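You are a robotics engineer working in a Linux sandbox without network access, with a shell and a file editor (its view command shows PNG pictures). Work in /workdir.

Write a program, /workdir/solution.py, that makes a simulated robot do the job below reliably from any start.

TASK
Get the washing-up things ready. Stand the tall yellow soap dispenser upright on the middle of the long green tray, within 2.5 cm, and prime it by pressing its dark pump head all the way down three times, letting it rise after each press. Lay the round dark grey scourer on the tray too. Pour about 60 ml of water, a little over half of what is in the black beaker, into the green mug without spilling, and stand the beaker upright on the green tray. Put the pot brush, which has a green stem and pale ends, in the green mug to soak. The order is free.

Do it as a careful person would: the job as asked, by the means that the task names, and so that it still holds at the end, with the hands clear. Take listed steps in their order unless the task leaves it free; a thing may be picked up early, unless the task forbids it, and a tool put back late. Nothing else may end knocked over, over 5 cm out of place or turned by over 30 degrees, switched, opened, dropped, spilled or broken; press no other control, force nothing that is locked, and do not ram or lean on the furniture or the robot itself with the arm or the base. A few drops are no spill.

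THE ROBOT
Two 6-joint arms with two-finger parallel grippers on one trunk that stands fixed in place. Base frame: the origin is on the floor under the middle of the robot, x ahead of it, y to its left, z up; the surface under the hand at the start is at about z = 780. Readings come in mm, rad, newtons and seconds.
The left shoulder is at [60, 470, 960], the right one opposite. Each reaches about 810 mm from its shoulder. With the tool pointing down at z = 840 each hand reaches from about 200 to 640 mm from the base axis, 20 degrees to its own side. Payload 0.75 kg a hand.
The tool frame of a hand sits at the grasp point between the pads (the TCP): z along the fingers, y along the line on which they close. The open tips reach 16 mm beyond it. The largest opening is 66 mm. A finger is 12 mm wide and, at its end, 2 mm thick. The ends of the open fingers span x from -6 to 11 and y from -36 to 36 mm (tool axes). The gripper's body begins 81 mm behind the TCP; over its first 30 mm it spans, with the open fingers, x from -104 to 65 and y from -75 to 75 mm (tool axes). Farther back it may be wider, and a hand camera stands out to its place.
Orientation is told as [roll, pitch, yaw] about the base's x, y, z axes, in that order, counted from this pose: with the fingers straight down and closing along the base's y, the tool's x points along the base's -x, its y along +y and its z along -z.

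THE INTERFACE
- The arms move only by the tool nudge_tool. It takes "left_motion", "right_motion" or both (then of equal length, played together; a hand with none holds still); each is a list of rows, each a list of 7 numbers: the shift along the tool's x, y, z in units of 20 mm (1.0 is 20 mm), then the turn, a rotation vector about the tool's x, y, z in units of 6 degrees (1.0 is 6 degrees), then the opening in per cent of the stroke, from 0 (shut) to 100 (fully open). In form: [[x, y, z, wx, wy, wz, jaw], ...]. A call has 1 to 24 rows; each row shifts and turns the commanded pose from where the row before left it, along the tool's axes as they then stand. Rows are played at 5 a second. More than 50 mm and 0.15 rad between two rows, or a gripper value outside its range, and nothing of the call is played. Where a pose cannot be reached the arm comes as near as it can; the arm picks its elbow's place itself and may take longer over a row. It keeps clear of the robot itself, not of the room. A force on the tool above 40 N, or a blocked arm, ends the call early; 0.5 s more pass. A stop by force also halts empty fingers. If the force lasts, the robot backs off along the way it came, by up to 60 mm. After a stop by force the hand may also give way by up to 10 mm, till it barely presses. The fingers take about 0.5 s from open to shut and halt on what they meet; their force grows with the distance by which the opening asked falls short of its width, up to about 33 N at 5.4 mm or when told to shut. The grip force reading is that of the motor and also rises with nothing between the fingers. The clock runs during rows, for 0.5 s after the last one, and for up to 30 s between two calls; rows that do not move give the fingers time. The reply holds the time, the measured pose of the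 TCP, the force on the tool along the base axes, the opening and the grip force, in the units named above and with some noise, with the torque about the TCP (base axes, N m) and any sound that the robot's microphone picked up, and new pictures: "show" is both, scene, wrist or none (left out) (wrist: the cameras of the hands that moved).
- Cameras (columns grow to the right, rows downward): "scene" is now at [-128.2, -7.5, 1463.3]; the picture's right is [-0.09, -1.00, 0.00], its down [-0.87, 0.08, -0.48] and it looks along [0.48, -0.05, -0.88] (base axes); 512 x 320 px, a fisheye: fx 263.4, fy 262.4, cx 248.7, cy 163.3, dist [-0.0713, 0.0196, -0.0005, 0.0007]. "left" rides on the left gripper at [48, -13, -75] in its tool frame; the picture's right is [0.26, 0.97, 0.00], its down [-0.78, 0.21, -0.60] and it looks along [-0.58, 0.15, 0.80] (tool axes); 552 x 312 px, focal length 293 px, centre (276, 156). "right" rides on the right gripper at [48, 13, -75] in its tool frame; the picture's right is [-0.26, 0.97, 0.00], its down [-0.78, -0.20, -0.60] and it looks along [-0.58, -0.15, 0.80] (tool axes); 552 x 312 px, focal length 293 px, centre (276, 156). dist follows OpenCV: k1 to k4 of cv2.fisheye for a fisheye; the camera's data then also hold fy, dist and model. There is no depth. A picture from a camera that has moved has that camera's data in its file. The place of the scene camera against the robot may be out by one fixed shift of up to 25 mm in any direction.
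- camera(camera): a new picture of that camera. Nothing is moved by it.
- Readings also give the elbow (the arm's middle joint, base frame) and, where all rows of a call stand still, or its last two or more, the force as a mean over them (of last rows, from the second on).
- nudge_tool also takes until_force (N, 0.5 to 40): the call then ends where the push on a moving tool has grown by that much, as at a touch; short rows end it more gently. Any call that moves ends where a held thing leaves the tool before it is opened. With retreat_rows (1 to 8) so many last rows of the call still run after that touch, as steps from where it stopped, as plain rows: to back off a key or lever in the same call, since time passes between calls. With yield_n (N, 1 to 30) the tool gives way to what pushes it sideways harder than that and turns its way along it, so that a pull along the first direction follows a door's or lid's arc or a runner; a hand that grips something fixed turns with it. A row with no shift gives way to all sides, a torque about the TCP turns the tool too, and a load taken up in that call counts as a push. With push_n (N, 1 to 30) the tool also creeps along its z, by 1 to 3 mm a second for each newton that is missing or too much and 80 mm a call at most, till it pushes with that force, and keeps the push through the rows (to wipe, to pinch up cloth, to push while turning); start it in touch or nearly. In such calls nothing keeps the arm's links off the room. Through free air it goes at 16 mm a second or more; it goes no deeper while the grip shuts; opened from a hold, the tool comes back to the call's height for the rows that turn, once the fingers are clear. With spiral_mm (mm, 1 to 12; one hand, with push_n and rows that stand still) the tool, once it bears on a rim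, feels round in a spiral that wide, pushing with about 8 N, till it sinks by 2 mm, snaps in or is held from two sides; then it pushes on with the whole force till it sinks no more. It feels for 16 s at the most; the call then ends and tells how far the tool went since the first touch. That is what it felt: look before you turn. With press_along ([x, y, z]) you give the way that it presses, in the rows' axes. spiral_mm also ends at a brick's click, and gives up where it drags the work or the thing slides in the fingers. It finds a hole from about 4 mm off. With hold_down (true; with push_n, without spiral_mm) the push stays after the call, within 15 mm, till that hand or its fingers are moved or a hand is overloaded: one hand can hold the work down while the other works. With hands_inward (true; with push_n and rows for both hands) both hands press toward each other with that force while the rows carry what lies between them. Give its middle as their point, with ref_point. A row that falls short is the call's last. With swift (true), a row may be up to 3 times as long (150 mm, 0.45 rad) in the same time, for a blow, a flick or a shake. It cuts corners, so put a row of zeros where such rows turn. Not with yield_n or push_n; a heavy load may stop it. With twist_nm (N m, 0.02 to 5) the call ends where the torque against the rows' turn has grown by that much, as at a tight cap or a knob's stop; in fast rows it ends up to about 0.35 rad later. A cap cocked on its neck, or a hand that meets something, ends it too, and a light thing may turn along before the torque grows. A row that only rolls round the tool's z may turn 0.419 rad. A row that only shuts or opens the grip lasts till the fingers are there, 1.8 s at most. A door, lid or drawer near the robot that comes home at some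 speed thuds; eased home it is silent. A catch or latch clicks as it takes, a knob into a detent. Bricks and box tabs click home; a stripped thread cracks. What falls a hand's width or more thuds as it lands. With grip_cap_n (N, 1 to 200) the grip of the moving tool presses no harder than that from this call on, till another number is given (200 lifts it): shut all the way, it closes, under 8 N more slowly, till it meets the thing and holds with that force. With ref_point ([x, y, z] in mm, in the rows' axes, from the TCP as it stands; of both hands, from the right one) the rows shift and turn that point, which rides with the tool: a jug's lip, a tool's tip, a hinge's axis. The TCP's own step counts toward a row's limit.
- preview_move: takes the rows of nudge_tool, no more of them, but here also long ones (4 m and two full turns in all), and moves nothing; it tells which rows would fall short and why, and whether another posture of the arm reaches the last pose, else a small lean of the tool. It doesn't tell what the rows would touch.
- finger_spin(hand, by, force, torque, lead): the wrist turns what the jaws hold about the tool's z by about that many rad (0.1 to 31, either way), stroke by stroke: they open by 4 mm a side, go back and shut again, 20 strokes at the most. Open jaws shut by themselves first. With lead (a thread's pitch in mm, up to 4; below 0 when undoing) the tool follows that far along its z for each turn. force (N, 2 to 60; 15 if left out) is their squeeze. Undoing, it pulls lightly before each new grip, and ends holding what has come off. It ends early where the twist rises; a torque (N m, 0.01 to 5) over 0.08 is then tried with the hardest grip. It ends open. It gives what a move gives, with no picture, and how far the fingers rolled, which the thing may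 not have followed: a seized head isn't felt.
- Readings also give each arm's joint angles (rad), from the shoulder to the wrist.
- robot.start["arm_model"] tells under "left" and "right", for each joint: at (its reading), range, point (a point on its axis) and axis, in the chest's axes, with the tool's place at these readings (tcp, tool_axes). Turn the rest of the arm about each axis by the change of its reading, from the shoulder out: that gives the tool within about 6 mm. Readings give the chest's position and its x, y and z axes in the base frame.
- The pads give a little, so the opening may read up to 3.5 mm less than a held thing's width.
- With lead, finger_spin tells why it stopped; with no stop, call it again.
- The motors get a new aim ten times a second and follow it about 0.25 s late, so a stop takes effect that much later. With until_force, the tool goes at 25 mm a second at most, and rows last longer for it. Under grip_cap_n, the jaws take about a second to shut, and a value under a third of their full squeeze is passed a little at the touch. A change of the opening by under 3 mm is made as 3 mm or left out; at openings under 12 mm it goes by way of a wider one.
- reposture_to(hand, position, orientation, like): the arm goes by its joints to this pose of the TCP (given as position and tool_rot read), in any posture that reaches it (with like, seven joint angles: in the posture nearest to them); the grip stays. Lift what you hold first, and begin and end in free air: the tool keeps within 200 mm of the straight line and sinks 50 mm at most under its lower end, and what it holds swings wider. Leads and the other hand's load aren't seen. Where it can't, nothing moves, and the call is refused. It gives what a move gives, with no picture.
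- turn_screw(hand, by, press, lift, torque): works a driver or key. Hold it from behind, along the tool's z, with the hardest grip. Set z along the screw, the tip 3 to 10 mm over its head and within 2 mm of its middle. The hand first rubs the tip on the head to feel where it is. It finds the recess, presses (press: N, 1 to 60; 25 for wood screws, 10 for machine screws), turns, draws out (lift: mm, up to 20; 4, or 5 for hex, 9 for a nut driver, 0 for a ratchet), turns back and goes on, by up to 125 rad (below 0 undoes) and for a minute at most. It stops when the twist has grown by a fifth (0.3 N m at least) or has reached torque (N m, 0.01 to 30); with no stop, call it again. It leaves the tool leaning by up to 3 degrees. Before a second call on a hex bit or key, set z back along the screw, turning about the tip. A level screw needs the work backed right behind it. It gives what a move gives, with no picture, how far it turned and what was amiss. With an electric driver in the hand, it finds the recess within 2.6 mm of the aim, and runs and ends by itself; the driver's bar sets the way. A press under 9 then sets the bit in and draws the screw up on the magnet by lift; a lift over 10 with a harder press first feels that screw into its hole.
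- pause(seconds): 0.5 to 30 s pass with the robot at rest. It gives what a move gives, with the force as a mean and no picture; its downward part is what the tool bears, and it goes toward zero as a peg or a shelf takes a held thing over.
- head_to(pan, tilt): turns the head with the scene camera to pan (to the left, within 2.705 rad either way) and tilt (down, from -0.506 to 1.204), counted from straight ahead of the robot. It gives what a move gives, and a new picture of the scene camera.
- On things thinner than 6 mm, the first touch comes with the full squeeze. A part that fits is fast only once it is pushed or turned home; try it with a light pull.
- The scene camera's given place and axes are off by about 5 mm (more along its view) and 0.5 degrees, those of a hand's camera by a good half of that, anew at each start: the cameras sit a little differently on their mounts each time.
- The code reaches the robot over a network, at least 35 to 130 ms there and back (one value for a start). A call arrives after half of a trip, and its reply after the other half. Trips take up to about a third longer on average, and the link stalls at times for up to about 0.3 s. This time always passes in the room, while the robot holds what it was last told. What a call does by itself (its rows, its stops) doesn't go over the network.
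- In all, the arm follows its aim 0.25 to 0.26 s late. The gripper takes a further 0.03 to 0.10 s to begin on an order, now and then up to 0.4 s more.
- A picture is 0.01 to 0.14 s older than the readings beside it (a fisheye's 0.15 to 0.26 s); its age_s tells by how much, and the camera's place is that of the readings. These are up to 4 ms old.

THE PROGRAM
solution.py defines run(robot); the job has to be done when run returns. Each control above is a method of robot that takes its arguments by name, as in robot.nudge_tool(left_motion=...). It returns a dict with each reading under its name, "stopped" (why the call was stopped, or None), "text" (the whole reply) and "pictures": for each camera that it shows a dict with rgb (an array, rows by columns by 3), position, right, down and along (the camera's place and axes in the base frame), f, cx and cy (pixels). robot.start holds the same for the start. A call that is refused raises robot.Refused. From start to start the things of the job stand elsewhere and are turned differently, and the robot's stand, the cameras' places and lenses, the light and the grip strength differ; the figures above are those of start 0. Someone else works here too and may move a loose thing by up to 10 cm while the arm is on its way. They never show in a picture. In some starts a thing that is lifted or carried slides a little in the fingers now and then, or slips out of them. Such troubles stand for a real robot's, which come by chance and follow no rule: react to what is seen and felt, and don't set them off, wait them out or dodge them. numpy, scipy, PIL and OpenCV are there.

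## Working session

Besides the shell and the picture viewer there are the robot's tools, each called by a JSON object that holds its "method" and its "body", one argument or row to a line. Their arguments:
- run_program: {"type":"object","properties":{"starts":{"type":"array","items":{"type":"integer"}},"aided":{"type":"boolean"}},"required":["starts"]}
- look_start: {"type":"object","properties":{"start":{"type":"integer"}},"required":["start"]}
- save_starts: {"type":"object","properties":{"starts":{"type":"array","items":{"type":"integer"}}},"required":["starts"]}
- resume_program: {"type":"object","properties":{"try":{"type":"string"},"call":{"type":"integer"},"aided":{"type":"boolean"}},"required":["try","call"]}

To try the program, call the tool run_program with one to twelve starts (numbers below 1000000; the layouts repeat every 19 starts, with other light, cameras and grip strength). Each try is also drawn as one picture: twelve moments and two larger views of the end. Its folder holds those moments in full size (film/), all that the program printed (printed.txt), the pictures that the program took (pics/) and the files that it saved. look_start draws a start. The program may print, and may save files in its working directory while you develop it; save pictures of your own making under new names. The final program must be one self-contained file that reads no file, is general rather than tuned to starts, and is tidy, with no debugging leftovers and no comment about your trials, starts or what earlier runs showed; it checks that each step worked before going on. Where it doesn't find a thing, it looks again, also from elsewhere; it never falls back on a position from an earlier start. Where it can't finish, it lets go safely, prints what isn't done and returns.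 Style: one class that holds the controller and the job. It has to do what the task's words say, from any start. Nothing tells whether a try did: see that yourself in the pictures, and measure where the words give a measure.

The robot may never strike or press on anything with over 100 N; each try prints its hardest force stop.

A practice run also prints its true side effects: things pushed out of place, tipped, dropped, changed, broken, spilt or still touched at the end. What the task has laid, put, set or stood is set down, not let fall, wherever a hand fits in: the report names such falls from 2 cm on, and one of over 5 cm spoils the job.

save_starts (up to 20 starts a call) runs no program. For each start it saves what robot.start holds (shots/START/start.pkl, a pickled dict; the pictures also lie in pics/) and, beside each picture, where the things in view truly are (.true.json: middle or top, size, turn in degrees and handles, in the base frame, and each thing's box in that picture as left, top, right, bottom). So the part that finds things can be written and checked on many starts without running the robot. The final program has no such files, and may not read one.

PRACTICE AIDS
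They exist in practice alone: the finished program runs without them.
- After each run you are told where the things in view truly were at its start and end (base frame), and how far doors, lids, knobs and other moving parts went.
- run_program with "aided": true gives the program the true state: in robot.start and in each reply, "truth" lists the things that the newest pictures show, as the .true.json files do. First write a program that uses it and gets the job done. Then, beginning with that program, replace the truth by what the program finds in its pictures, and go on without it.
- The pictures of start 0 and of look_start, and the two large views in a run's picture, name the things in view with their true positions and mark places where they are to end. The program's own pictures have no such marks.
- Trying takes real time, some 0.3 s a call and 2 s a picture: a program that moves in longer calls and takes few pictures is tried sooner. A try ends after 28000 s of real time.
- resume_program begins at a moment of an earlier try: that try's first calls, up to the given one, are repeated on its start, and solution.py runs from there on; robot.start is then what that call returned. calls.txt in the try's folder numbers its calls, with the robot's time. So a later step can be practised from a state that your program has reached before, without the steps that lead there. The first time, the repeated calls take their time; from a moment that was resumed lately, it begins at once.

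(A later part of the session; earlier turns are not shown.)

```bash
sub("# What the filter estimates, and how far each may be out at first.\n","# What the filter estimates, and how far each may be out at first.\nTURN_DOUBT = 0.3\n")
method('recognise','''
    def track(self, view, camera, name):
        """The stance in which a picture shows a thing, where it is expected or round about; else None."""
        expected = self.stance(name)
        if self.match(view, camera, name, expected)[1] < 0.25:
            return None
        contrast, _, stance = self.search(view, camera, name, expected, 7.5, 1.5)
        if contrast < 0.75 and unit(place_of(camera) - place_of(expected))[Z] > 0.35:
            better, share, elsewhere = self.hunt(view, camera, name, [place_of(expected)[:2]], 120)
            if better > max(contrast + 0.2, 0.9 * SURE[name]) and share > 0.4:
                self.settle(name, elsewhere, 20)
                return elsewhere
        return stance if contrast > 0.6 * SURE[name] - 0.05 else None

    def discover(self, view, camera, name):
        """Search the whole table for a thing, a lost brush in either shape: (its shape, its stance or None)."""
        lost = self.things[name].found
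        if lost and view.camera == "scene":
            return name, None
        middles = list(itertools.product(*[np.arange(low + 85, high, 175) for low, high in WORK_AREA]))
        (contrast, share, stance), shape = max(((self.hunt(view, camera, shape, middles, 91), shape) for shape in (
            BRUSHES if lost and name in BRUSHES else [name])), key=lambda choice: choice[0][0])
        if contrast < SURE[shape] or share < 0.5:
            return name, None
        self.settle(self.rename(name, shape), stance, 40)
        return shape, stance

    def watch_grip(self, view, name):
        """Note it if a picture shows that a held thing has slid down or swung in the fingers."""
        thing, camera = self.things[name], self.camera_pose(view, self.state)
        tool, swings = self.tool(thing.hand), np.arange(-18, 19, 3) * DEG
        offsets = np.array(list(itertools.product(range(-6, 7, 3), range(-6, 7, 3), range(-48, 4, 3))))
        contrast, share = np.stack([self.match(view, camera, name, tool @ turn(Y, swing) @ thing.grip, offsets)
                                    for swing in swings], 1)
        fit = contrast * np.sqrt(share) - 0.1 * np.abs(swings)[:, None] + 0.0005 * offsets[:, Z]
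        swing, offset = np.unravel_index(fit.argmax(), fit.shape)
        if fit.max() > max(fit[len(swings) // 2, offsets[:, Z] > -4].max() + 0.12, 0.4):
            thing.grip = np.linalg.inv(tool) @ shift(0, 0, offsets[offset, Z]) @ tool @ turn(Y, swings[swing]) @ thing.grip
''')
sub("WORK_AREA = (200, 720, -570, 480)  # least and most x, least and most y","WORK_AREA = (200, 720), (-570, 480)  # the ranges of x and y")
sub('''        if name in ("mug", "dispenser") or abs(np.sin(best - guess[slot])) > 0.3:''','''        agreement = np.cos(best - guess[slot])
        if name in ("mug", "dispenser") or (agreement if name == "fallen brush" else abs(agreement)) < 0.95:''')
sub('''if name in ("tray", "brush"):''','''if name in ("tray", *BRUSHES):''')
sub('''        for name in PARTS:
            drift[SLOT''','''        for name in self.things:
            drift[SLOT''')
sub('''        for name in sorted(PARTS, key=lambda name: not self.things[name].found):
            self.cover(view, guess)
            if not self.things[name].hand and self.recognise(view, guess, name):
                view.seen.append(name)
''','''        known = self.known()
        for name in known + [name for name, thing in self.things.items() if name not in known and not thing.hand]:
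            self.cover(view, guess)
            eye = self.camera_pose(view, guess)
            name, stance = (name, self.track(view, eye, name)) if name in known else self.discover(view, eye, name)
            if stance is not None:
                view.seen.append(name)
                guess[SLOT[name]] = *place_of(stance)[:2], self.state[SLOT[name]][2]
''')
sub('''            self.carve(view)
        return view''','''            self.carve(view)
        for hand in HANDS:
            if self.held_by(hand) and hand != camera:
                self.watch_grip(view, self.held_by(hand))
        return view''')
# moving
method('draw_back','')
sub('''    def send(self, hand, commands, **options):''','''    def by_turns(self, hand, path):
        """The path with shoulder and elbow taking turns wherever a stretched arm is drawn in.

        The force reading includes the joints' friction, and that of both at once would stop the arm.
        """
        stretched = (80 if self.held_by(hand) == "dispenser" or self.arms[hand].stopped else 45) * DEG
        shoulder, elbow = 0.4 * DEG * np.eye(6)[1:3]
        rows = [self.joints(hand)]
        for joints in path:
            step = (joints - rows[-1]) / DEG
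            if joints[2] < stretched and step[1] < -0.1 and step[2] > -0.3:
                lifted = np.where(elbow, rows[-1] - elbow, joints)
                rows.extend(np.repeat([rows[-1] - elbow, lifted - shoulder, lifted], 2, 0))
            rows.append(joints)
        return np.array(rows[1:])

    def send(self, hand, commands, **options):''')
sub('''            if self.readings["stopped"] or any("out of reach" in key for key in self.readings):
''','''            arm.stopped = bool(self.readings["stopped"])
            if arm.stopped or any("out of reach" in key for key in self.readings):
''')
sub("marks = np.linspace(0, rows[-1], int(rows[-1] / 19) + 2)","marks = np.linspace(0, rows[-1], int(rows[-1] / (9 if self.held_by(hand) else 19)) + 2)")
sub('''            if not self.send(hand, self.commands_for(hand, self.joints(hand), piece)):
                return False
''','''            played = self.send(hand, self.commands_for(hand, self.joints(hand), self.by_turns(hand, piece)))
            self.check_hold(hand)
            if not played:
                return False
''')
# planning
sub("floor = centres[..., Z] - TABLE - self.state[SLOT[\"table\"]] - 1.25 * radii - slack","floor = centres[..., Z] - self.table_top() - 1.25 * radii - slack")
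sub('''        """Rate options that are each a run of tool poses (hold, option, step)."""''','''        """Rate options that are each a run of tool poses (hold, option, step); failures bring in some chance."""''')
sub('''        return SimpleNamespace(cost=cost, joints=np.nan''','''        cost += 0.5 * self.failures[self.task] * self.random.random(cost.shape)
        return SimpleNamespace(cost=cost, joints=np.nan''')
sub('''in_mug = name == "brush" and np''','''in_mug = name in BRUSHES and np''')
sub('''HEIGHT["mug"] + 25 if in_mug else LIFT''','''HEIGHT["mug"] + 35 if in_mug else HOVER_HEIGHT''')
method('stops_to_pour','''
    def stops_to_pour(self, hand, holds, layout):
        """Ways to wait beside the mug, low if there is room, and to tip the beaker forward or to one side."""
        mug, others = place_of(layout["mug"]), {name: layout[name] for name in layout if name != "beaker"}
        azimuths, sides, heights = (grid.ravel() for grid in np.meshgrid(
            bearing(hand, mug) + AZIMUTHS, POUR_SIDES, [CARRY_HEIGHT, HEIGHT["mug"]]))
        headings = (azimuths + sides)[:, None]
        beakers = np.concatenate([beside(mug, headings, np.column_stack([heights, 0 * heights + HEIGHT["mug"]])),
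                                  pouring(mug, headings, np.array([38, 55, 73]) * DEG, POUR_GAP)], 1)
        stops = self.rate(hand, beakers @ turn(Z, -sides)[:, None] @ holds[:, None, None], others)
        stops.cost += (self.crowding(transform(beakers[:, 0], np.array([[0, 0, 20], [0, 0, 70]])), 36, others)
                       + (sides / (60 * DEG)) ** 2 + 1.5 * (heights > CARRY_HEIGHT)
                       + excess(-stops.joints[:, :, 2:, 2].min(2), -55 * DEG, 10 * DEG))
        stops.headings, stops.sides = azimuths + sides, sides
        return stops
''')
sub('''            along_bar = np.arctan2(stance[Y, X], stance[X, X]) + np.array([0, np.pi]) if name == "brush" else None
            chain = [self.stops_at(hand, name, holds, place_of(stance), layout, along_bar),
''','''            yaw = np.arctan2(stance[Y, X], stance[X, X])
            azimuths = {"brush": np.array([yaw, yaw + np.pi]), "fallen brush": np.array([yaw])}.get(name)
            chain = [self.stops_at(hand, name, LYING @ holds if name == "fallen brush" else holds, place_of(stance),
                                   layout, azimuths),
''')
method('free_spots','''
    def has_room(self, name, layout, spots, radius):
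        """Whether the table is bare within a radius of each spot."""
        others = {other: layout[other] for other in layout if other != name}
        return ((self.crowding(spots[:, None] + [0, 0, 10], radius - 15, {**others, "tray": shift(0, 0, 0)}) < 0.4)
                & (self.clutter_gap(spots) > radius) & (beyond_rim(layout["tray"], spots) > radius))

    def free_spots(self, name, layout):
        """Points on the table where a thing can stand with room around it."""
        spots = np.array([(x, y, self.table_top()) for x in range(300, 561, 50) for y in range(-300, 301, 50)])
        roomy = self.has_room(name, layout, spots, 60)
        if not roomy.any():
            raise Setback(f"there is no room for the {name}")
        return spots[roomy]
''')
sub('''others = {other: layout[other] for other in layout if other != name}
        return ((self.crowding(spots[:, None] + [0, 0, 10], radius - 15, {**others, "tray": shift(0, 0, 0)}) < 0.4)''','''others = {other: layout[other] for other in layout if other not in (name, "tray")}
        return ((self.crowding(spots[:, None] + [0, 0, 10], radius - 10, others) < 0.4)''')
sub('''below = np.r_[place_of(stance)[:2], place_of(layout["tray"])[Z]]''','''below = np.r_[place_of(stance)[:2], self.table_top()]''')
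sub('''        random = np.random.default_rng(int(self.readings["t"]))
        shares = np.r_[np.zeros(11), np.ones(11), random.uniform(0.1, 0.9, 24)]
        offsets = np.column_stack([random.normal(0, 55, (len(shares), 2)), random.uniform(0, 240, len(shares))])
        offsets[:4] = offsets[11:15] = np.outer([35, 75, 125, 190], [0, 0, 1])
        poses = shift(place_of(first) + shares[:, None] * place_of(last - first) + offsets)
''','''        shares = np.r_[np.zeros(11), np.ones(11), self.random.uniform(0.1, 0.9, 40 if name else 24)]
        offsets = np.column_stack([self.random.normal(0, 55, (len(shares), 2)), self.random.uniform(0, 240, len(shares))])
        offsets[:4] = offsets[11:15] = np.outer([35, 75, 125, 190], [0, 0, 1])
        poses = shift(place_of(first) + shares[:, None] * place_of(last - first) + offsets)
        if name:
            low = poses[4:11:2], poses[15:22:2], poses[38:]
            for group in low:
                group[:, Z, 3] = self.table_top() + CARRY_HEIGHT + self.hold_of(hand)[Z, 3]
''')
sub('''            low = poses[4:11:2], poses[15:22:2], poses[38:]
            for group in low:
                group[:, Z, 3] = self.table_top() + CARRY_HEIGHT + self.hold_of(hand)[Z, 3]
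''','''            poses[np.r_[4:7, 15:18, 38:62], Z, 3] = self.table_top() + CARRY_HEIGHT + self.hold_of(hand)[Z, 3]
''')
sub('''            upright = (self.pose_at(hand, samples) @ self.things[name].grip)[:, Z, Z]
            cost += excess(np.arccos(np.minimum(upright, 1)), 3 * DEG, 4 * DEG)
''','''            stances = self.pose_at(hand, samples) @ self.things[name].grip
            cost += 0.8 * np.clip((stances[:, Z, 3] - self.table_top() - HOVER_HEIGHT) / 30, 0, 1)
            if name != "brush":
                cost += excess(np.arccos(np.minimum(stances[:, Z, Z], 1)), 3 * DEG, 4 * DEG)
''')
sub('''by a net of waypoints; what is held stays upright."""''','''by a net of waypoints; what is held stays low and upright."""''')
sub('''        if name == "brush":
            return place_of(layout["mug"])''','''        if name in BRUSHES:
            return place_of(layout["mug"])''')
sub('''if name != "brush" or not self.must_pour() or "beaker" not in todo:''','''if name not in BRUSHES or not self.must_pour() or "beaker" not in todo:''')
sub('''        """Take hold of a thing and lift it; tell the name under which it is held."""''','''        """Take hold of a thing and lift it."""''')
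sub('''        return not -4 < self.readings[hand + "_width"] - self.arms[hand].width < 0.9

''','''XX''')
sub('''    def has_shifted(self, hand):
        """Whether the opening tells that what is held has moved in the fingers."""
XX''','')
sub('''        if not name or not self.has_shifted(hand):
''','''        if not name or -4 < self.readings[hand + "_width"] - self.arms[hand].width < 0.9:
''')
EOF
python /tmp/e3.py && python - <<'EOF'
s=open('/workdir/dev/hlog.py').read()
s=s.replace("'let_go','take_stock','draw_back')","'let_go','take_stock','set_aside','lower','examine')")
s=s.replace("if n not in PARTS: continue","if n=='brush' and n not in w.things: n='fallen brush'\n        if n not in w.things: continue")
s=s.replace("if p is None or p[0]!=h: PREV[n]=(h,c,tilt); continue","if h and p and p[0]!=h: p=PREV[n]=(h,p[1]-transform(w.stance(n),np.array([[0,0,HEIGHT[n]/2]]))[0]*[1,1,0]-[0,0,w.table_top()+w.things[n].lift+HEIGHT[n]/2],0)\n        if p is None or p[0]!=h: PREV[n]=(h,c,tilt); continue")
s=s.replace("e=np.uint8(view.owner==6)","e=np.uint8(view.owner==len(PARTS))")
s=s.replace("for n in before if np.linalg","for n in before if n in s.things and np.linalg")
s=s.replace("""        if all(n in T for n in PARTS) and all(s.things[n].found for n in PARTS):
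            E={n:place_of(s.stance(n))[:2]-tpos(T[n],n) for n in PARTS};""","""        if all(n.split()[-1] in T and s.things[n].found for n in s.things):
            E={n:place_of(s.stance(n))[:2]-tpos(T[n.split()[-1]],n) for n in s.things};""")
s=s.replace("s.pose_at(hand,path[-1]))","s.pose_at(hand,np.atleast_2d(path)[-1]))")
s=s.replace('''    def water_in(s,v,n):''','''    def watch_grip(s,v,n):
        g=s.things[n].grip; a=s.stance(n); m=s.match(v,s.camera_pose(v,s.state),n,a); super().watch_grip(v,n)
        LOG('  grip',n,'%.2f/%.1f'%m,*([] if s.things[n].grip is g else ['CHANGED',place_of(s.stance(n)-a),to_vector(np.linalg.inv(a)@s.stance(n))[3:]/DEG]))
        if s.things[n].grip is not g: NOTE.append(f'regrip:{n[:3]}@{s.robot.n}')
    def water_in(s,v,n):''')
open('/workdir/dev/hlog.py','w').write(s)
EOF
dev/build.sh dev/hlog.py; export OMP_NUM_THREADS=1 OPENBLAS_NUM_THREADS=1; cd dev; cat ptest.py | head -30; time python ptest.py | cut -c1-200 | tail -20
```

```text
1650 solution.py
from cfit import *
from multiprocessing import Pool
def world(s,T=None):
    st=pickle.load(open(f'/workdir/shots/{s}/start.pkl','rb'))
    if T is None:
        T={}
        for c in('scene','left','right'): T.update(truth_of(json.load(open(f'/workdir/shots/{s}/pics/000_{c}.true.json'))['things']))
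    r=Fake(st); r.reply=st; w=WashingUp(r); seed(w,T); w.hunt=lambda *a:(0,0,None); w.vote_on_turn=lambda *a:0
    for c in('scene','left','right'): w.look(c)
    w.state[:]=0; seed(w,T); w.readings=dict(st)
    for h in HANDS: w.readings[h+'_joint angles']=np.insert(w.rest_joints(h),2,0)
    w.must_pour=lambda: True
    return w
def one(s):
    w=world(s); t=time.time(); todo=frozenset(GRASPS); L=w.layout()
    K={sd:{} for sd in(1,-1)}; C={sd:w.plan_order(todo,L,sd,K[sd])[0] for sd in(1,-1)}; sd=min(C,key=C.get); o=f'{s} {C[1]:.0f}/{C[-1]:.0f} {time.time()-t:.0f}s'
    while todo:
        p=K[sd][todo][1]; g=p.grasp; o+=f' | {p.name[:3]} {p.hand[0]} {p.cost:.1f} d{np.arcsin(-g[2,2])/DEG:.0f} a{(np.arctan2(g[1,2],g[0,2])-bearing(p.hand,g[:3,3]))/DEG:.0f}'
        L={**L,p.name:shift(w.goal_of(p.name,L,sd))}; todo=todo-{p.name}
    p=w.plan_press(L); return o+f' | press {p.hand[0]} {p.cost:.1f} d{np.arcsin(-p.touch[2,2])/DEG:.0f}'
if __name__=='__main__':
    print([round(brim_tilt(v)/DEG,1) for v in (112,81,52)])
    for o in Pool(2).map(one,range(19)): print(o)
[np.float64(41.4), np.float64(54.3), np.float64(63.1)]multiprocessing.pool.RemoteTraceback: 
"""
Traceback (most recent call last):
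  File "/workdir/dev/ptest.py", line 16, in one
    K={sd:{} for sd in(1,-1)}; C={sd:w.plan_order(todo,L,sd,K[sd])[0] for sd in(1,-1)}; sd=min(C,key=C.get); o=f'{s} {C[1]:.0f}/{C[-1]:.0f} {time.time()-t:.0f}s'
                                     ~~~~~~~~~~~~^^^^^^^^^^^^^^^^^
  File "all", line 1194, in plan_order
  File "all", line 1194, in plan_order
  File "all", line 1194, in plan_order
  File "all", line 1193, in plan_order
  File "all", line 1079, in plan_move
KeyError: 'fallen brush'
"""

The above exception was the direct cause of the following exception:

Traceback (most recent call last):
  File "/workdir/dev/ptest.py", line 23, in <module>
    for o in Pool(2).map(one,range(19)): print(o)
             ~~~~~~~~~~~^^^^^^^^^^^^^^^
KeyError: 'fallen brush'

real	0m6.289s
user	0m9.790s
sys	0m0.789s
```

```bash
cd /workdir; ls; ls src dev; wc -l src/*
```

```text
__pycache__
dev
m0.png
m1.png
m2.png
m3.png
pics
runs
shots
solution.py
src
start0
summ.py
dev:
C3.pkl
a1.py
a2.py
a3.py
a4.py
a5.py
a6.py
a7.py
base.py
btest.py
build.sh
calls.py
cfit.py
cfit3.py
cgather.py
col.pkl
col2.pkl
col3.pkl
cstab.py
dtest.py
dtest2.py
e1.py
e2.py
e3.py
e4.py
e5.py
e6.py
ed.py
fing.py
fing2.py
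flines.pkl
force.py
fric.pkl
fric.py
fric2.py
fric3.py
fric4.py
gmm.py
hdata.py
held.py
hhold.py
hlog.py
hpost.py
load.py
mont.py
pfit.py
pfit2.py
pour.json
ptest.py
replay.py
rtest.py
shots.pkl
src_v1
src_v2
state5.pkl
t1.py
t2.py
t3.py
t4.py
t5.py
t6.py
t7.py
trace.py
views.pkl
vis0.py
vs.pkl
vs2.pkl
vtest.py

src:
p1_head.py
p2_geom.py
p3_shapes.py
p3b_class.py
p4_see.py
p5_move.py
p6_plan.py
p7_job.py
   72 src/p1_head.py
  105 src/p2_geom.py
  213 src/p3_shapes.py
   49 src/p3b_class.py
  388 src/p4_see.py
  154 src/p5_move.py
  228 src/p6_plan.py
  338 src/p7_job.py
 1547 total
```

```bash
cd /workdir; cat src/p1_head* src/p2_geom* src/p3_shapes* src/p3b_class*
```

```text
"""Get the washing-up things ready.

The places of the things and the errors of the cameras and joints are kept in one Kalman filter,
which is fed by fitting the things' outlines to every picture. Grasps, set-downs and the pour are
chosen from many candidates by reach and clearance, and are played as joint paths that allow for
the joints' sag and friction. Lengths are in mm and angles in rad.
"""
import collections
import contextlib
import itertools
from types import SimpleNamespace

import cv2
import numpy as np
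from scipy import ndimage
from scipy.sparse import csgraph
from scipy.spatial.transform import Rotation

X, Y, Z = range(3)
DEG = np.pi / 180

# The robot.
HANDS = ("left", "right")
SIDE = {"left": 1, "right": -1}
OTHER = {"left": "right", "right": "left"}
SHOULDER = {"left": np.array([60.0, 470, 960]), "right": np.array([60.0, -470, 960])}
UPPER_ARM, FOREARM, HAND, ELBOW_SET = 305.9, 300.0, 199.7, 0.1967
JOINT_LOW = np.array([-3.054, -1.815, 0.035, -3.054, 0.06, -3.054])  # the wrist is never straightened
JOINT_HIGH = np.array([3.054, 1.222, 3.107, 3.054, 2.199, 3.054])
FRICTION = np.array([0.2, 0.4, 0.5, 0.2, 0.28, 0.25]) * DEG
FRICTION_BY_REACH = np.array([0, 0.74, 0, 0, 0, 0]) * DEG / 500
SAG_BY_REACH = np.array([0, 1.42, 0.37, 0, 0, 0]) * DEG / 500
TRIM_RANGE = np.array([[[-3], [-0.3]], [[3], [1.5]]]) * DEG  # of the sag and the friction learnt on the way
OPENING = 66.0
HEAD_TILT = 0.82
EYE = np.array([48.0, -13, -74])  # the left hand's camera, in the tool frame
PAD = 3.5  # the middle of the fingertips, along the tool's x
TIP = np.array([8.0, 0, 16])  # the lower edge of the shut fingertips, in the tool frame
# Balls (x, y, z, radius) in the tool frame that cover the open fingers and the rest of the hand.
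HAND_BALLS = np.array([(x, side * y, z, r) for side in (-1, 1) for x, y, z, r in
                       [(3.5, 36, 10, 6), (4, 39, -8, 9), (5, 44, -30, 15), (4, 48, -58, 22)]]
                      + [(0, y, -95, 20) for y in (-58, -30, 0, 30, 58)]
                      + [(-82, 0, -104, 27), (-48, 0, -108, 29), (46, -12, -92, 20), (46, 12, -92, 20),
                         (0, 0, -128, 42), (0, 0, -165, 40), (0, 0, -200, 38)])
# The outlines of the open fingertips as the left hand's camera sees them, in the tool frame.
FINGER_EDGES = np.array([[(21.2, -33, -17.9), (9.1, -33, 15.9), (-1.3, -33, 15.9), (-3.5, -33, -9.2)],
                         [(-7.3, 33, -10.0), (-1.9, 33, 16.6), (8.5, 33, 16.7), (20.3, 33, -21.3)]])
# What the open fingers hide from the left hand's camera, in units of its focal length.
FINGER_OUTLINES = [np.array([(-1.2, -0.27), (-0.29, -0.345), (-0.29, -0.16), (-0.89, 0.8), (-1.2, 0.8)]),
                   np.array([(0.31, -0.19), (1.2, 0.26), (1.2, 0.8), (0.37, 0.8), (0.235, -0.05)])]

# The table and the things on it.
TABLE = 780.0
WORK_AREA = (200, 720), (-570, 480)  # the ranges of x and y
FLOOR = 4.0  # the thickness of the tray's, the mug's and the beaker's floor
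# The colours of things against the table's wood, as mixtures of normal distributions:
# weight, then the middle and the spread of (redness, greenness, lightness).
COLOURS = {
    "wood": [(0.45, (-0.02, 0.02, 0.11), (0.035, 0.045, 0.1)), (0.36, (0.02, 0, -0.1), (0.035, 0.045, 0.12)),
             (0.13, (0.04, 0, -0.59), (0.06, 0.06, 0.25)), (0.06, (-0.08, 0, 0.28), (0.04, 0.05, 0.14))],
    "other": [(1.0, (-0.1, 0, -0.3), (0.4, 0.4, 0.8))],
    "yellow": [(0.6, (-0.13, 0.43, -0.12), (0.05, 0.08, 0.23)), (0.32, (-0.01, 0.31, -0.61), (0.06, 0.11, 0.22)),
               (0.08, (-0.26, 0.56, -0.66), (0.07, 0.1, 0.34))],
    "green": [(0.48, (-0.44, 0.49, -0.1), (0.055, 0.06, 0.24)), (0.32, (-0.33, 0.35, -0.07), (0.06, 0.07, 0.25)),
              (0.11, (-0.34, 0.54, -0.9), (0.17, 0.16, 0.35)), (0.09, (-0.13, 0.2, -0.4), (0.07, 0.08, 0.21))],
    "black": [(0.44, (-0.23, 0.04, -1.42), (0.07, 0.14, 0.45)), (0.38, (-0.06, -0.03, -1.07), (0.09, 0.08, 0.31)),
              (0.18, (-0.34, 0.42, -1.32), (0.06, 0.14, 0.31))],
    "grey": [(0.72, (-0.26, -0.02, -0.45), (0.04, 0.04, 0.2)), (0.17, (-0.14, -0.05, -0.74), (0.07, 0.05, 0.4)),
             (0.11, (-0.32, 0.18, -0.74), (0.04, 0.1, 0.32))],
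    "pale": [(0.77, (-0.3, -0.01, 0.45), (0.04, 0.04, 0.13)), (0.23, (-0.23, 0, 0.05), (0.08, 0.07, 0.25))],
    "stem": [(0.6, (-0.77, 0.97, -0.38), (0.14, 0.19, 0.2)), (0.4, (-1.06, 1.32, -0.6), (0.21, 0.24, 0.29))],
}


def turn(axis, angle):
    """Homogeneous rotations about a coordinate axis."""
    angle = np.asarray(angle, float)
    out = np.zeros(angle.shape + (4, 4)) + np.eye(4)
    i, j = (axis + 1) % 3, (axis + 2) % 3
    out[..., i, i] = out[..., j, j] = np.cos(angle)
    out[..., j, i] = np.sin(angle)
    out[..., i, j] = -np.sin(angle)
    return out


def shift(x, y=None, z=None):
    """Homogeneous translations, from vectors or from their three components."""
    offset = np.asarray(x, float) if y is None else np.stack(np.broadcast_arrays(x, y, z), -1)
    out = np.zeros(offset.shape[:-1] + (4, 4)) + np.eye(4)
    out[..., :3, 3] = offset
    return out


def from_vector(vector):
    """Poses from (shift, rotation vector)."""
    out = shift(vector[..., :3])
    out[..., :3, :3] = Rotation.from_rotvec(vector[..., 3:]).as_matrix()
    return out


def to_vector(pose):
    return np.concatenate([pose[..., :3, 3], Rotation.from_matrix(pose[..., :3, :3]).as_rotvec()], -1)


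def place_of(pose):
    return pose[..., :3, 3]


def transform(pose, points):
    return points @ np.swapaxes(pose[..., :3, :3], -1, -2) + pose[..., None, :3, 3]


def unit(vector):
    return vector / (np.linalg.norm(vector, axis=-1, keepdims=True) + 1e-9)


def excess(value, limit, scale):
    """Squared overshoot of a limit, in units of scale."""
    return (np.maximum(value - limit, 0) / scale) ** 2


def aimed(point, azimuth, dip):
    """Tool poses at point that close level and point along azimuth, dip below the horizon."""
    return shift(point) @ turn(Z, azimuth) @ turn(Y, np.pi / 2 + np.asarray(dip))


def bearing(hand, point):
    offset = point - SHOULDER[hand]
    return np.arctan2(offset[..., Y], offset[..., X])


def links(hand, joints):
    """Poses of the elbow, the wrist and the tool."""
    q, sign = np.moveaxis(joints, -1, 0), -SIDE[hand]
    elbow = shift(SHOULDER[hand]) @ turn(Z, sign * q[0]) @ turn(Y, q[1] + ELBOW_SET) @ shift(0, 0, UPPER_ARM)
    wrist = elbow @ turn(Y, q[2] - ELBOW_SET) @ shift(0, 0, FOREARM)
    return elbow, wrist, wrist @ turn(Z, sign * q[3]) @ turn(Y, q[4]) @ turn(Z, sign * q[5]) @ shift(0, 0, HAND)


def forward(hand, joints):
    return links(hand, joints)[2]


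def inverse(hand, tool):
    """Joint angles for tool poses, always with the wrist bent the same way; NaN if too far."""
    wrist = place_of(tool) - HAND * tool[..., :3, Z] - SHOULDER[hand]
    span = np.linalg.norm(wrist, axis=-1)
    waist = np.arctan2(wrist[..., Y], wrist[..., X])
    with np.errstate(invalid="ignore"):
        lean = np.arccos(wrist[..., Z] / span)
        upper = lean - np.arccos((UPPER_ARM ** 2 + span ** 2 - FOREARM ** 2) / (2 * UPPER_ARM * span))
        fore = lean + np.arccos((FOREARM ** 2 + span ** 2 - UPPER_ARM ** 2) / (2 * FOREARM * span))
    rest = turn(Y, -fore) @ turn(Z, -waist) @ tool
    sign = -SIDE[hand]
    return np.stack(np.broadcast_arrays(
        sign * waist, upper - ELBOW_SET, fore - upper + ELBOW_SET,
        sign * np.arctan2(rest[..., Y, Z], rest[..., X, Z]), np.arccos(np.clip(rest[..., Z, Z], -1, 1)),
        sign * np.arctan2(rest[..., Z, Y], -rest[..., Z, X])), -1)


def strain(joints):
    """The cost of postures that stretch the arm, straighten the wrist, lean far back or near a joint's end."""
    return (excess(-joints[..., 2], -0.85, 0.22) + excess(-joints[..., 4], -0.42, 0.13) + excess(-joints[..., 1], 0.4, 0.1)
            + excess(np.maximum(joints - JOINT_HIGH, JOINT_LOW - joints).max(-1), -0.2, 0.1))


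def between(start, end, spacing=12.0):
    """Poses along the straight way from start (left out) to end."""
    step = to_vector(np.linalg.inv(start) @ end)
    count = int(max(np.linalg.norm(step[:3]) / spacing, np.linalg.norm(step[3:]) / 0.06)) + 1
    return start @ from_vector(np.outer(np.arange(1, count + 1) / count, step))


def refine(path, spacing):
    """A joint path with points put in, so that no joint steps farther than spacing."""
    pieces = [np.linspace(a, b, int(np.abs(b - a).max() / spacing) + 2)[1:] for a, b in zip(path, path[1:])]
    return np.vstack([path[:1], *pieces])


def lathe(*rings):
    """Points on a round body, from rings (radius, height)."""
    angles = np.linspace(0, 2 * np.pi, 48, endpoint=False)
    return np.array([(r * np.cos(a), r * np.sin(a), z) for r, z in rings for a in angles])


def slab(*layers, middle=0.0):
    """Points on a block, from layers (half length, half width, corner radius, height)."""
    return np.array([(middle + sx * (x - r + r * np.cos(a)), sy * (y - r + r * np.sin(a)), z)
                     for x, y, r, z in layers for sx in (-1, 1) for sy in (-1, 1)
                     for a in np.linspace(0, np.pi / 2, 5)])


def bar(half_length, half_width, bottom, top, middle=0.0):
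    """Points on a level bar with rounded edges."""
    return slab(*[(half_length - inset, half_width - inset, 3.5 - inset, z) for inset, z in
                  [(3, bottom), (0, bottom + 3), (0, top - 3), (3, top)]], middle=middle)


def part(points, colour, use="find, fit"):
    """A convex part; its outline serves to "find" the thing, to "fit" it finely, or to tell its "turn"."""
    return SimpleNamespace(points=points, colour=colour, use=use)


# Each thing's parts, in a frame at the middle of its foot.
PARTS = {
    "tray": [part(slab((118, 43, 16.7, 0), (120, 47.5, 20.7, 16)), "green", "find, fit, turn")],
    "dispenser": [part(lathe((27.1, 0), (27.1, 148.6), (11.8, 192.4)), "yellow"),
                  part(lathe((11.8, 192.4), (12.5, 215)), None),
                  part(bar(30.5, 9.5, 239.5, 251, middle=17.5), "black", "turn")],
    "mug": [part(lathe((31.7, 0), (39.8, 95)), "green"),
            part(slab((17, 4.5, 2, 70), (17, 4.5, 2, 79), middle=51), "green", "turn"),
            part(slab((4, 4.5, 2, 28), (4, 4.5, 2, 72), middle=64), "green", "turn")],
    "beaker": [part(lathe((25.2, 0), (31.8, 85)), "black")],
    "brush": [part(slab((18, 10.5, 3, 0), (19.2, 15, 3, 7), (19.2, 15, 3, 15), (17, 14, 3, 17.5)), "pale", "find, fit, turn"),
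              part(lathe((5.9, 18.4), (6.5, 103)), "stem", "find"),
              part(bar(18, 7.2, 103, 118), "pale", "find, turn")],
    "scourer": [part(lathe((20.3, 0), (26.6, 8), (26.6, 18), (15.5, 26)), "grey")],
}
# A brush that has fallen over is a shape of its own; LYING is its foot in a frame under its middle.
BRUSHES = ("brush", "fallen brush")
LYING = shift(-59, 0, 15.5) @ turn(Y, 94 * DEG)
PARTS["fallen brush"] = [part(transform(LYING @ turn(Z, np.pi / 2), piece.points), piece.colour, "find, fit, turn")
                         for piece in PARTS["brush"]]
# The contrast from which a fit is taken for a thing that is being looked for.
SURE = {"tray": 0.6, "dispenser": 0.5, "mug": 0.55, "beaker": 0.5, "brush": 0.6, "scourer": 0.8, "fallen brush": 0.5}
HEIGHT = {name: max(piece.points[:, Z].max() for piece in parts) for name, parts in PARTS.items()}
# Upright cylinders (x, radius, bottom, top) that cover each thing.
COLUMNS = {
    "tray": [],
    "dispenser": [(0, 28, 0, 165), (0, 20, 165, 190), (0, 13, 190, 251), (20, 12, 239, 251), (38, 12, 239, 251)],
    "mug": [(0, 40, 0, 95), (55, 15, 20, 82)],
    "beaker": [(0, 32, 0, 85)],
    "brush": [(0, 25, 0, 19), (0, 7, 19, 103), (0, 21, 103, 118)],
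    "scourer": [(0, 27, 0, 26)],
    "fallen brush": [(-50, 21, 0, 30), (-17, 16, 0, 19), (17, 16, 0, 17), (51, 20, 0, 15)],
}
# The inside of the vessels: the radius at the table's height and at the rim.
INSIDE = {"beaker": (22.8, 29.4), "mug": (29.2, 37.3)}
# How the water differs from a vessel's wall in (redness, greenness, lightness).
WATER_SHADE = {"beaker": (0, 0, 1), "mug": (0.5, -1, 0)}

# How things are held: the height of the fingers' aim and how far the TCP stays short of it, the dips of the
# tool that will do, the opening that is read in the hold, that for letting go, and the leeway in setting down.
GRASPS = {name: SimpleNamespace(height=height, short=short, dips=np.radians(dips), width=width, release=release,
                                leeway=leeway)
          for name, height, short, dips, width, release, leeway in [
              ("dispenser", 199, -2, [3, 9, 15, 21], 22.3, 66, 8),
              ("beaker", 39, 0, [26, 33, 40, 47, 54], 53.5, 66, 4),
              ("brush", 110, -12, [38, 52, 66, 80], 14.9, 36, 3),
              ("scourer", 16, 8, [32, 40, 48, 58, 70, 82], 53, 63, 3),
              ("fallen brush", 110, 11, [4, 14, 24, 34], 35, 54, 3)]}
AZIMUTHS = np.arange(-72, 73, 12) * DEG  # of the tool, counted from the line from the shoulder
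VIEW_DIP = 60 * DEG
STAND_OFF = 65.0
CARRY_HEIGHT = 35.0  # things are carried low where there is room, so that a slip does little harm
HOVER_HEIGHT = 45.0
SLIDE = 25.0  # how far down a thing is taken to have slid when the opening has changed
TRAY_HALF = np.array([120, 47.5])
TRAY_END = 77.0  # from the tray's middle to the places of the beaker and the scourer
HOPELESS = 20.0  # the cost from which a plan is not tried
PORTION = 60.0
POUR_GAP = 11.0
POUR_LEAD = 7.3 * DEG  # how far a brisk pour tips beyond the tilt that would leave the rest in the beaker
POUR_SIDES = np.arange(-75, 76, 25) * DEG
PUMP_TRAVEL = 14.0
PRESSES = 3
MOST_FAILURES = 6
MOST_ROUNDS = 30

# What the filter estimates, and how far each may be out at first.
TURN_DOUBT = 0.3
DOUBT = {
    "scene": [15, 15, 15] + [0.6 * DEG] * 3,
    **{hand: [2, 2, 4] + [0.4 * DEG] * 3 for hand in HANDS},
    **{hand + " joints": np.array([1.5, 1.3, 1.6, 2.5, 2.5, 2.5]) * DEG for hand in HANDS},
    "picture": [0.7, 0.7, 0.7] + [0.15 * DEG] * 3,
    "table": [3],
    **{name: [40, 40, TURN_DOUBT] for name in PARTS if name != "fallen brush"},
}
ENDS = np.cumsum([len(spread) for spread in DOUBT.values()])
SLOT = {key: slice(end - len(DOUBT[key]), end) for key, end in zip(DOUBT, ENDS)}
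SLOT["fallen brush"] = SLOT["brush"]


def inner_radius(vessel, height):
    return np.interp(height, (0, HEIGHT[vessel]), INSIDE[vessel])


def volume(vessel, level):
    """The water in an upright vessel, in ml."""
    low, high = inner_radius(vessel, FLOOR), inner_radius(vessel, level)
    return np.pi * (level - FLOOR) * (low * low + low * high + high * high) / 3000


def brim_tilt(millilitres):
    """The tilt at which the beaker holds just so much."""
    tilts = np.linspace(90, 0, 46)[:, None] * DEG
    heights = np.linspace(FLOOR, HEIGHT["beaker"], 81)
    radii = inner_radius("beaker", heights)
    shore = np.clip((radii[-1] - (heights[-1] - heights) / np.tan(tilts + 1e-6)) / radii, -1, 1)
    wet = radii ** 2 * (np.arccos(shore) - shore * np.sqrt(1 - shore ** 2))
    return np.interp(millilitres, wet.mean(1) * np.ptp(heights) / 1000, tilts[:, 0])


def pouring(mug, heading, tilt, gap):
    """Poses of the beaker, tipped toward heading, with its lip over the mug and its wall gap above the rim."""
    slope = 85.6 * DEG - tilt
    height = np.minimum(42 * np.tan(slope), HEIGHT["beaker"] * np.sin(slope)) + gap / np.maximum(np.cos(slope), 0.5)
    return (shift(mug) @ shift(0, 0, HEIGHT["mug"] + height) @ turn(Z, heading) @ turn(Y, tilt)
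            @ shift(-31, 0, -HEIGHT["beaker"]))


def beside(mug, heading, height):
    """Poses of the upright beaker next to the mug, from which it tips toward heading."""
    return shift(mug) @ turn(Z, heading) @ shift(-100, 0, height)


def holds_on(name):
    """Tool poses on a thing, one for each dip, in a frame at its foot whose x is the tool's azimuth."""
    grasp = GRASPS[name]
    return aimed([0, 0, grasp.height], 0, grasp.dips) @ shift(-PAD, 0, -grasp.short)


def beyond_rim(tray, points):
    """How far outside the tray's rim points lie, seen from above; negative inside."""
    over = np.abs(transform(np.linalg.inv(tray), points)[..., :2]) - TRAY_HALF
    return np.linalg.norm(np.maximum(over, 0), axis=-1) + np.minimum(over.max(-1), 0)


def nearness(gap):
    """A cost that sets in as a gap narrows, and rises steeply once it is gone."""
    return excess(-gap, -25, 25) + excess(-gap, 0, 4)


def project(view, camera, points):
    """The pixels and depths of points, seen from a camera pose."""
    local = (points - camera[..., None, :3, 3]) @ camera[..., :3, :3]
    depth = local[..., Z]
    flat = local[..., :2] / np.maximum(depth, 1)[..., None]
    if view.fisheye is not None:
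        radius = np.hypot(flat[..., :1], flat[..., 1:]) + 1e-9
        angle = np.arctan(radius)
        flat = flat * (angle * np.polyval([*view.fisheye[::-1], 1], angle * angle) / radius)
    return flat * view.focal + view.centre, depth


def pick(image, pixels):
    """The image's values at the nearest pixels; beyond the border, the border's."""
    columns = np.clip(pixels[..., 0] + 0.5, 0, image.shape[1] - 1).astype(int)
    rows = np.clip(pixels[..., 1] + 0.5, 0, image.shape[0] - 1).astype(int)
    return image[rows, columns]


def profile(image, pixels, normals, offsets):
    """The image's values along the normals through pixels, smoothed sideways."""
    total = 0
    for side in (-1, 0, 1):
        grid = (pixels + side * normals[:, ::-1] * [1, -1])[:, None] + normals[:, None] * offsets[:, None]
        total = total + cv2.remap(image, grid.astype(np.float32), None, cv2.INTER_LINEAR,
                                  borderMode=cv2.BORDER_REPLICATE)
    return total / 3


def hull_of(camera, points):
    """The corners of a convex body's outline, in order; None if it is not all ahead of the camera."""
    local = (points - place_of(camera)) @ camera[:3, :3]
    if local[:, Z].min() < 10:
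        return None
    return points[cv2.convexHull(np.float32(1000 * local[:, :2] / local[:, 2:]), returnPoints=False)[:, 0]]


def rim_points(camera, corners, spacing):
    """Points spaced along an outline as it is seen (in rad), with its outward normals."""
    rays = corners - place_of(camera)
    ranges = np.linalg.norm(rays, axis=1)
    onward = np.roll(rays, -1, 0)
    lengths = np.linalg.norm(unit(onward) - unit(rays), axis=1) + 1e-9
    starts = np.cumsum(lengths) - lengths
    count = int(lengths.sum() / spacing) + 3
    marks = (np.arange(count) + 0.5) * lengths.sum() / count
    side = np.searchsorted(starts, marks) - 1
    share = (marks - starts[side]) / lengths[side]
    share = share * ranges[side] / (share * ranges[side] + (1 - share) * np.roll(ranges, -1)[side])
    return corners[side] + share[:, None] * (onward - rays)[side], unit(np.cross(onward, rays))[side]


def within(camera, corners, points):
    """Whether points are seen inside an outline."""
    rays = corners - place_of(camera)
    return np.all(unit(points - place_of(camera)) @ unit(np.cross(np.roll(rays, -1, 0), rays)).T < 0.004, 1)


TURNS = np.arange(36) * 10 * DEG
RELIEF_STEP = 12.0
RELIEF_LEVELS = np.arange(15) * RELIEF_STEP
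RELIEF_GRID = np.arange(204, 900, RELIEF_STEP), np.arange(-660, 661, RELIEF_STEP)


class Setback(Exception):
    """A step did not work; the job looks again and goes on from what it then finds."""


class WashingUp:
    """The controller and the job."""

    def __init__(self, robot):
        self.robot, self.readings = robot, robot.start
        self.state = np.zeros(ENDS[-1])
        self.doubt = np.diag(np.concatenate(list(DOUBT.values())) ** 2)
        self.things = {name: SimpleNamespace(found=False, doubtful=False, dropped=False, hand=None, grip=None,
                                             lift=0.0, votes=None) for name in PARTS if name in DOUBT}
        self.arms = {hand: SimpleNamespace(command=None, sliding=np.zeros(6), trim=np.zeros((2, 6)), bare_trim=None,
                                           stopped=False, jaw=100.0, width=None, release=None, seen_from=np.zeros(6))
                     for hand in HANDS}
        self.wood = {}
        self.cells = np.array([(x, y, TABLE) for x in RELIEF_GRID[X] for y in RELIEF_GRID[Y]])
        self.clear = np.zeros((len(RELIEF_LEVELS), len(self.cells)), bool)
        self.blocked = self.clear.copy()
        self.relief = np.where((self.cells[:, X] < 600) & (np.abs(self.cells[:, Y]) < 450), 0.0, 1.0)
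        self.room = None
        self.in_mug, self.gauged, self.pours, self.presses = 0.0, True, 0, 0
        self.ready, self.task, self.failures = False, None, collections.Counter()
        self.random = np.random.default_rng(0)

    def balls(self, hand, joints, load=False):
        """Centres and radii of balls that cover the fingers, the hand and the arm, and with load what is held."""
        elbow, wrist, tool = links(hand, joints + self.joint_errors(hand))
        shares = np.linspace(0, 1, 7)[1:, None]
        elbow, wrist = place_of(elbow)[..., None, :], place_of(wrist)[..., None, :]
        centres = [transform(tool, HAND_BALLS[:, :3]), wrist + shares * (elbow - wrist),
                   elbow + shares[:3] * (SHOULDER[hand] - elbow)]
        radii = [HAND_BALLS[:, 3], [36] * 9]
        name = load and self.held_by(hand)
        if name:
            body = np.array([(x, 0, z, radius) for x, radius, bottom, top in COLUMNS[name]
                             for z in np.arange(bottom + min(0.6 * radius, (top - bottom) / 2), top, radius)])
            centres.append(transform(tool @ self.things[name].grip, body[:, :3]))
            radii.append(body[:, 3])
        return np.concatenate(centres, -2), np.concatenate(radii)
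```

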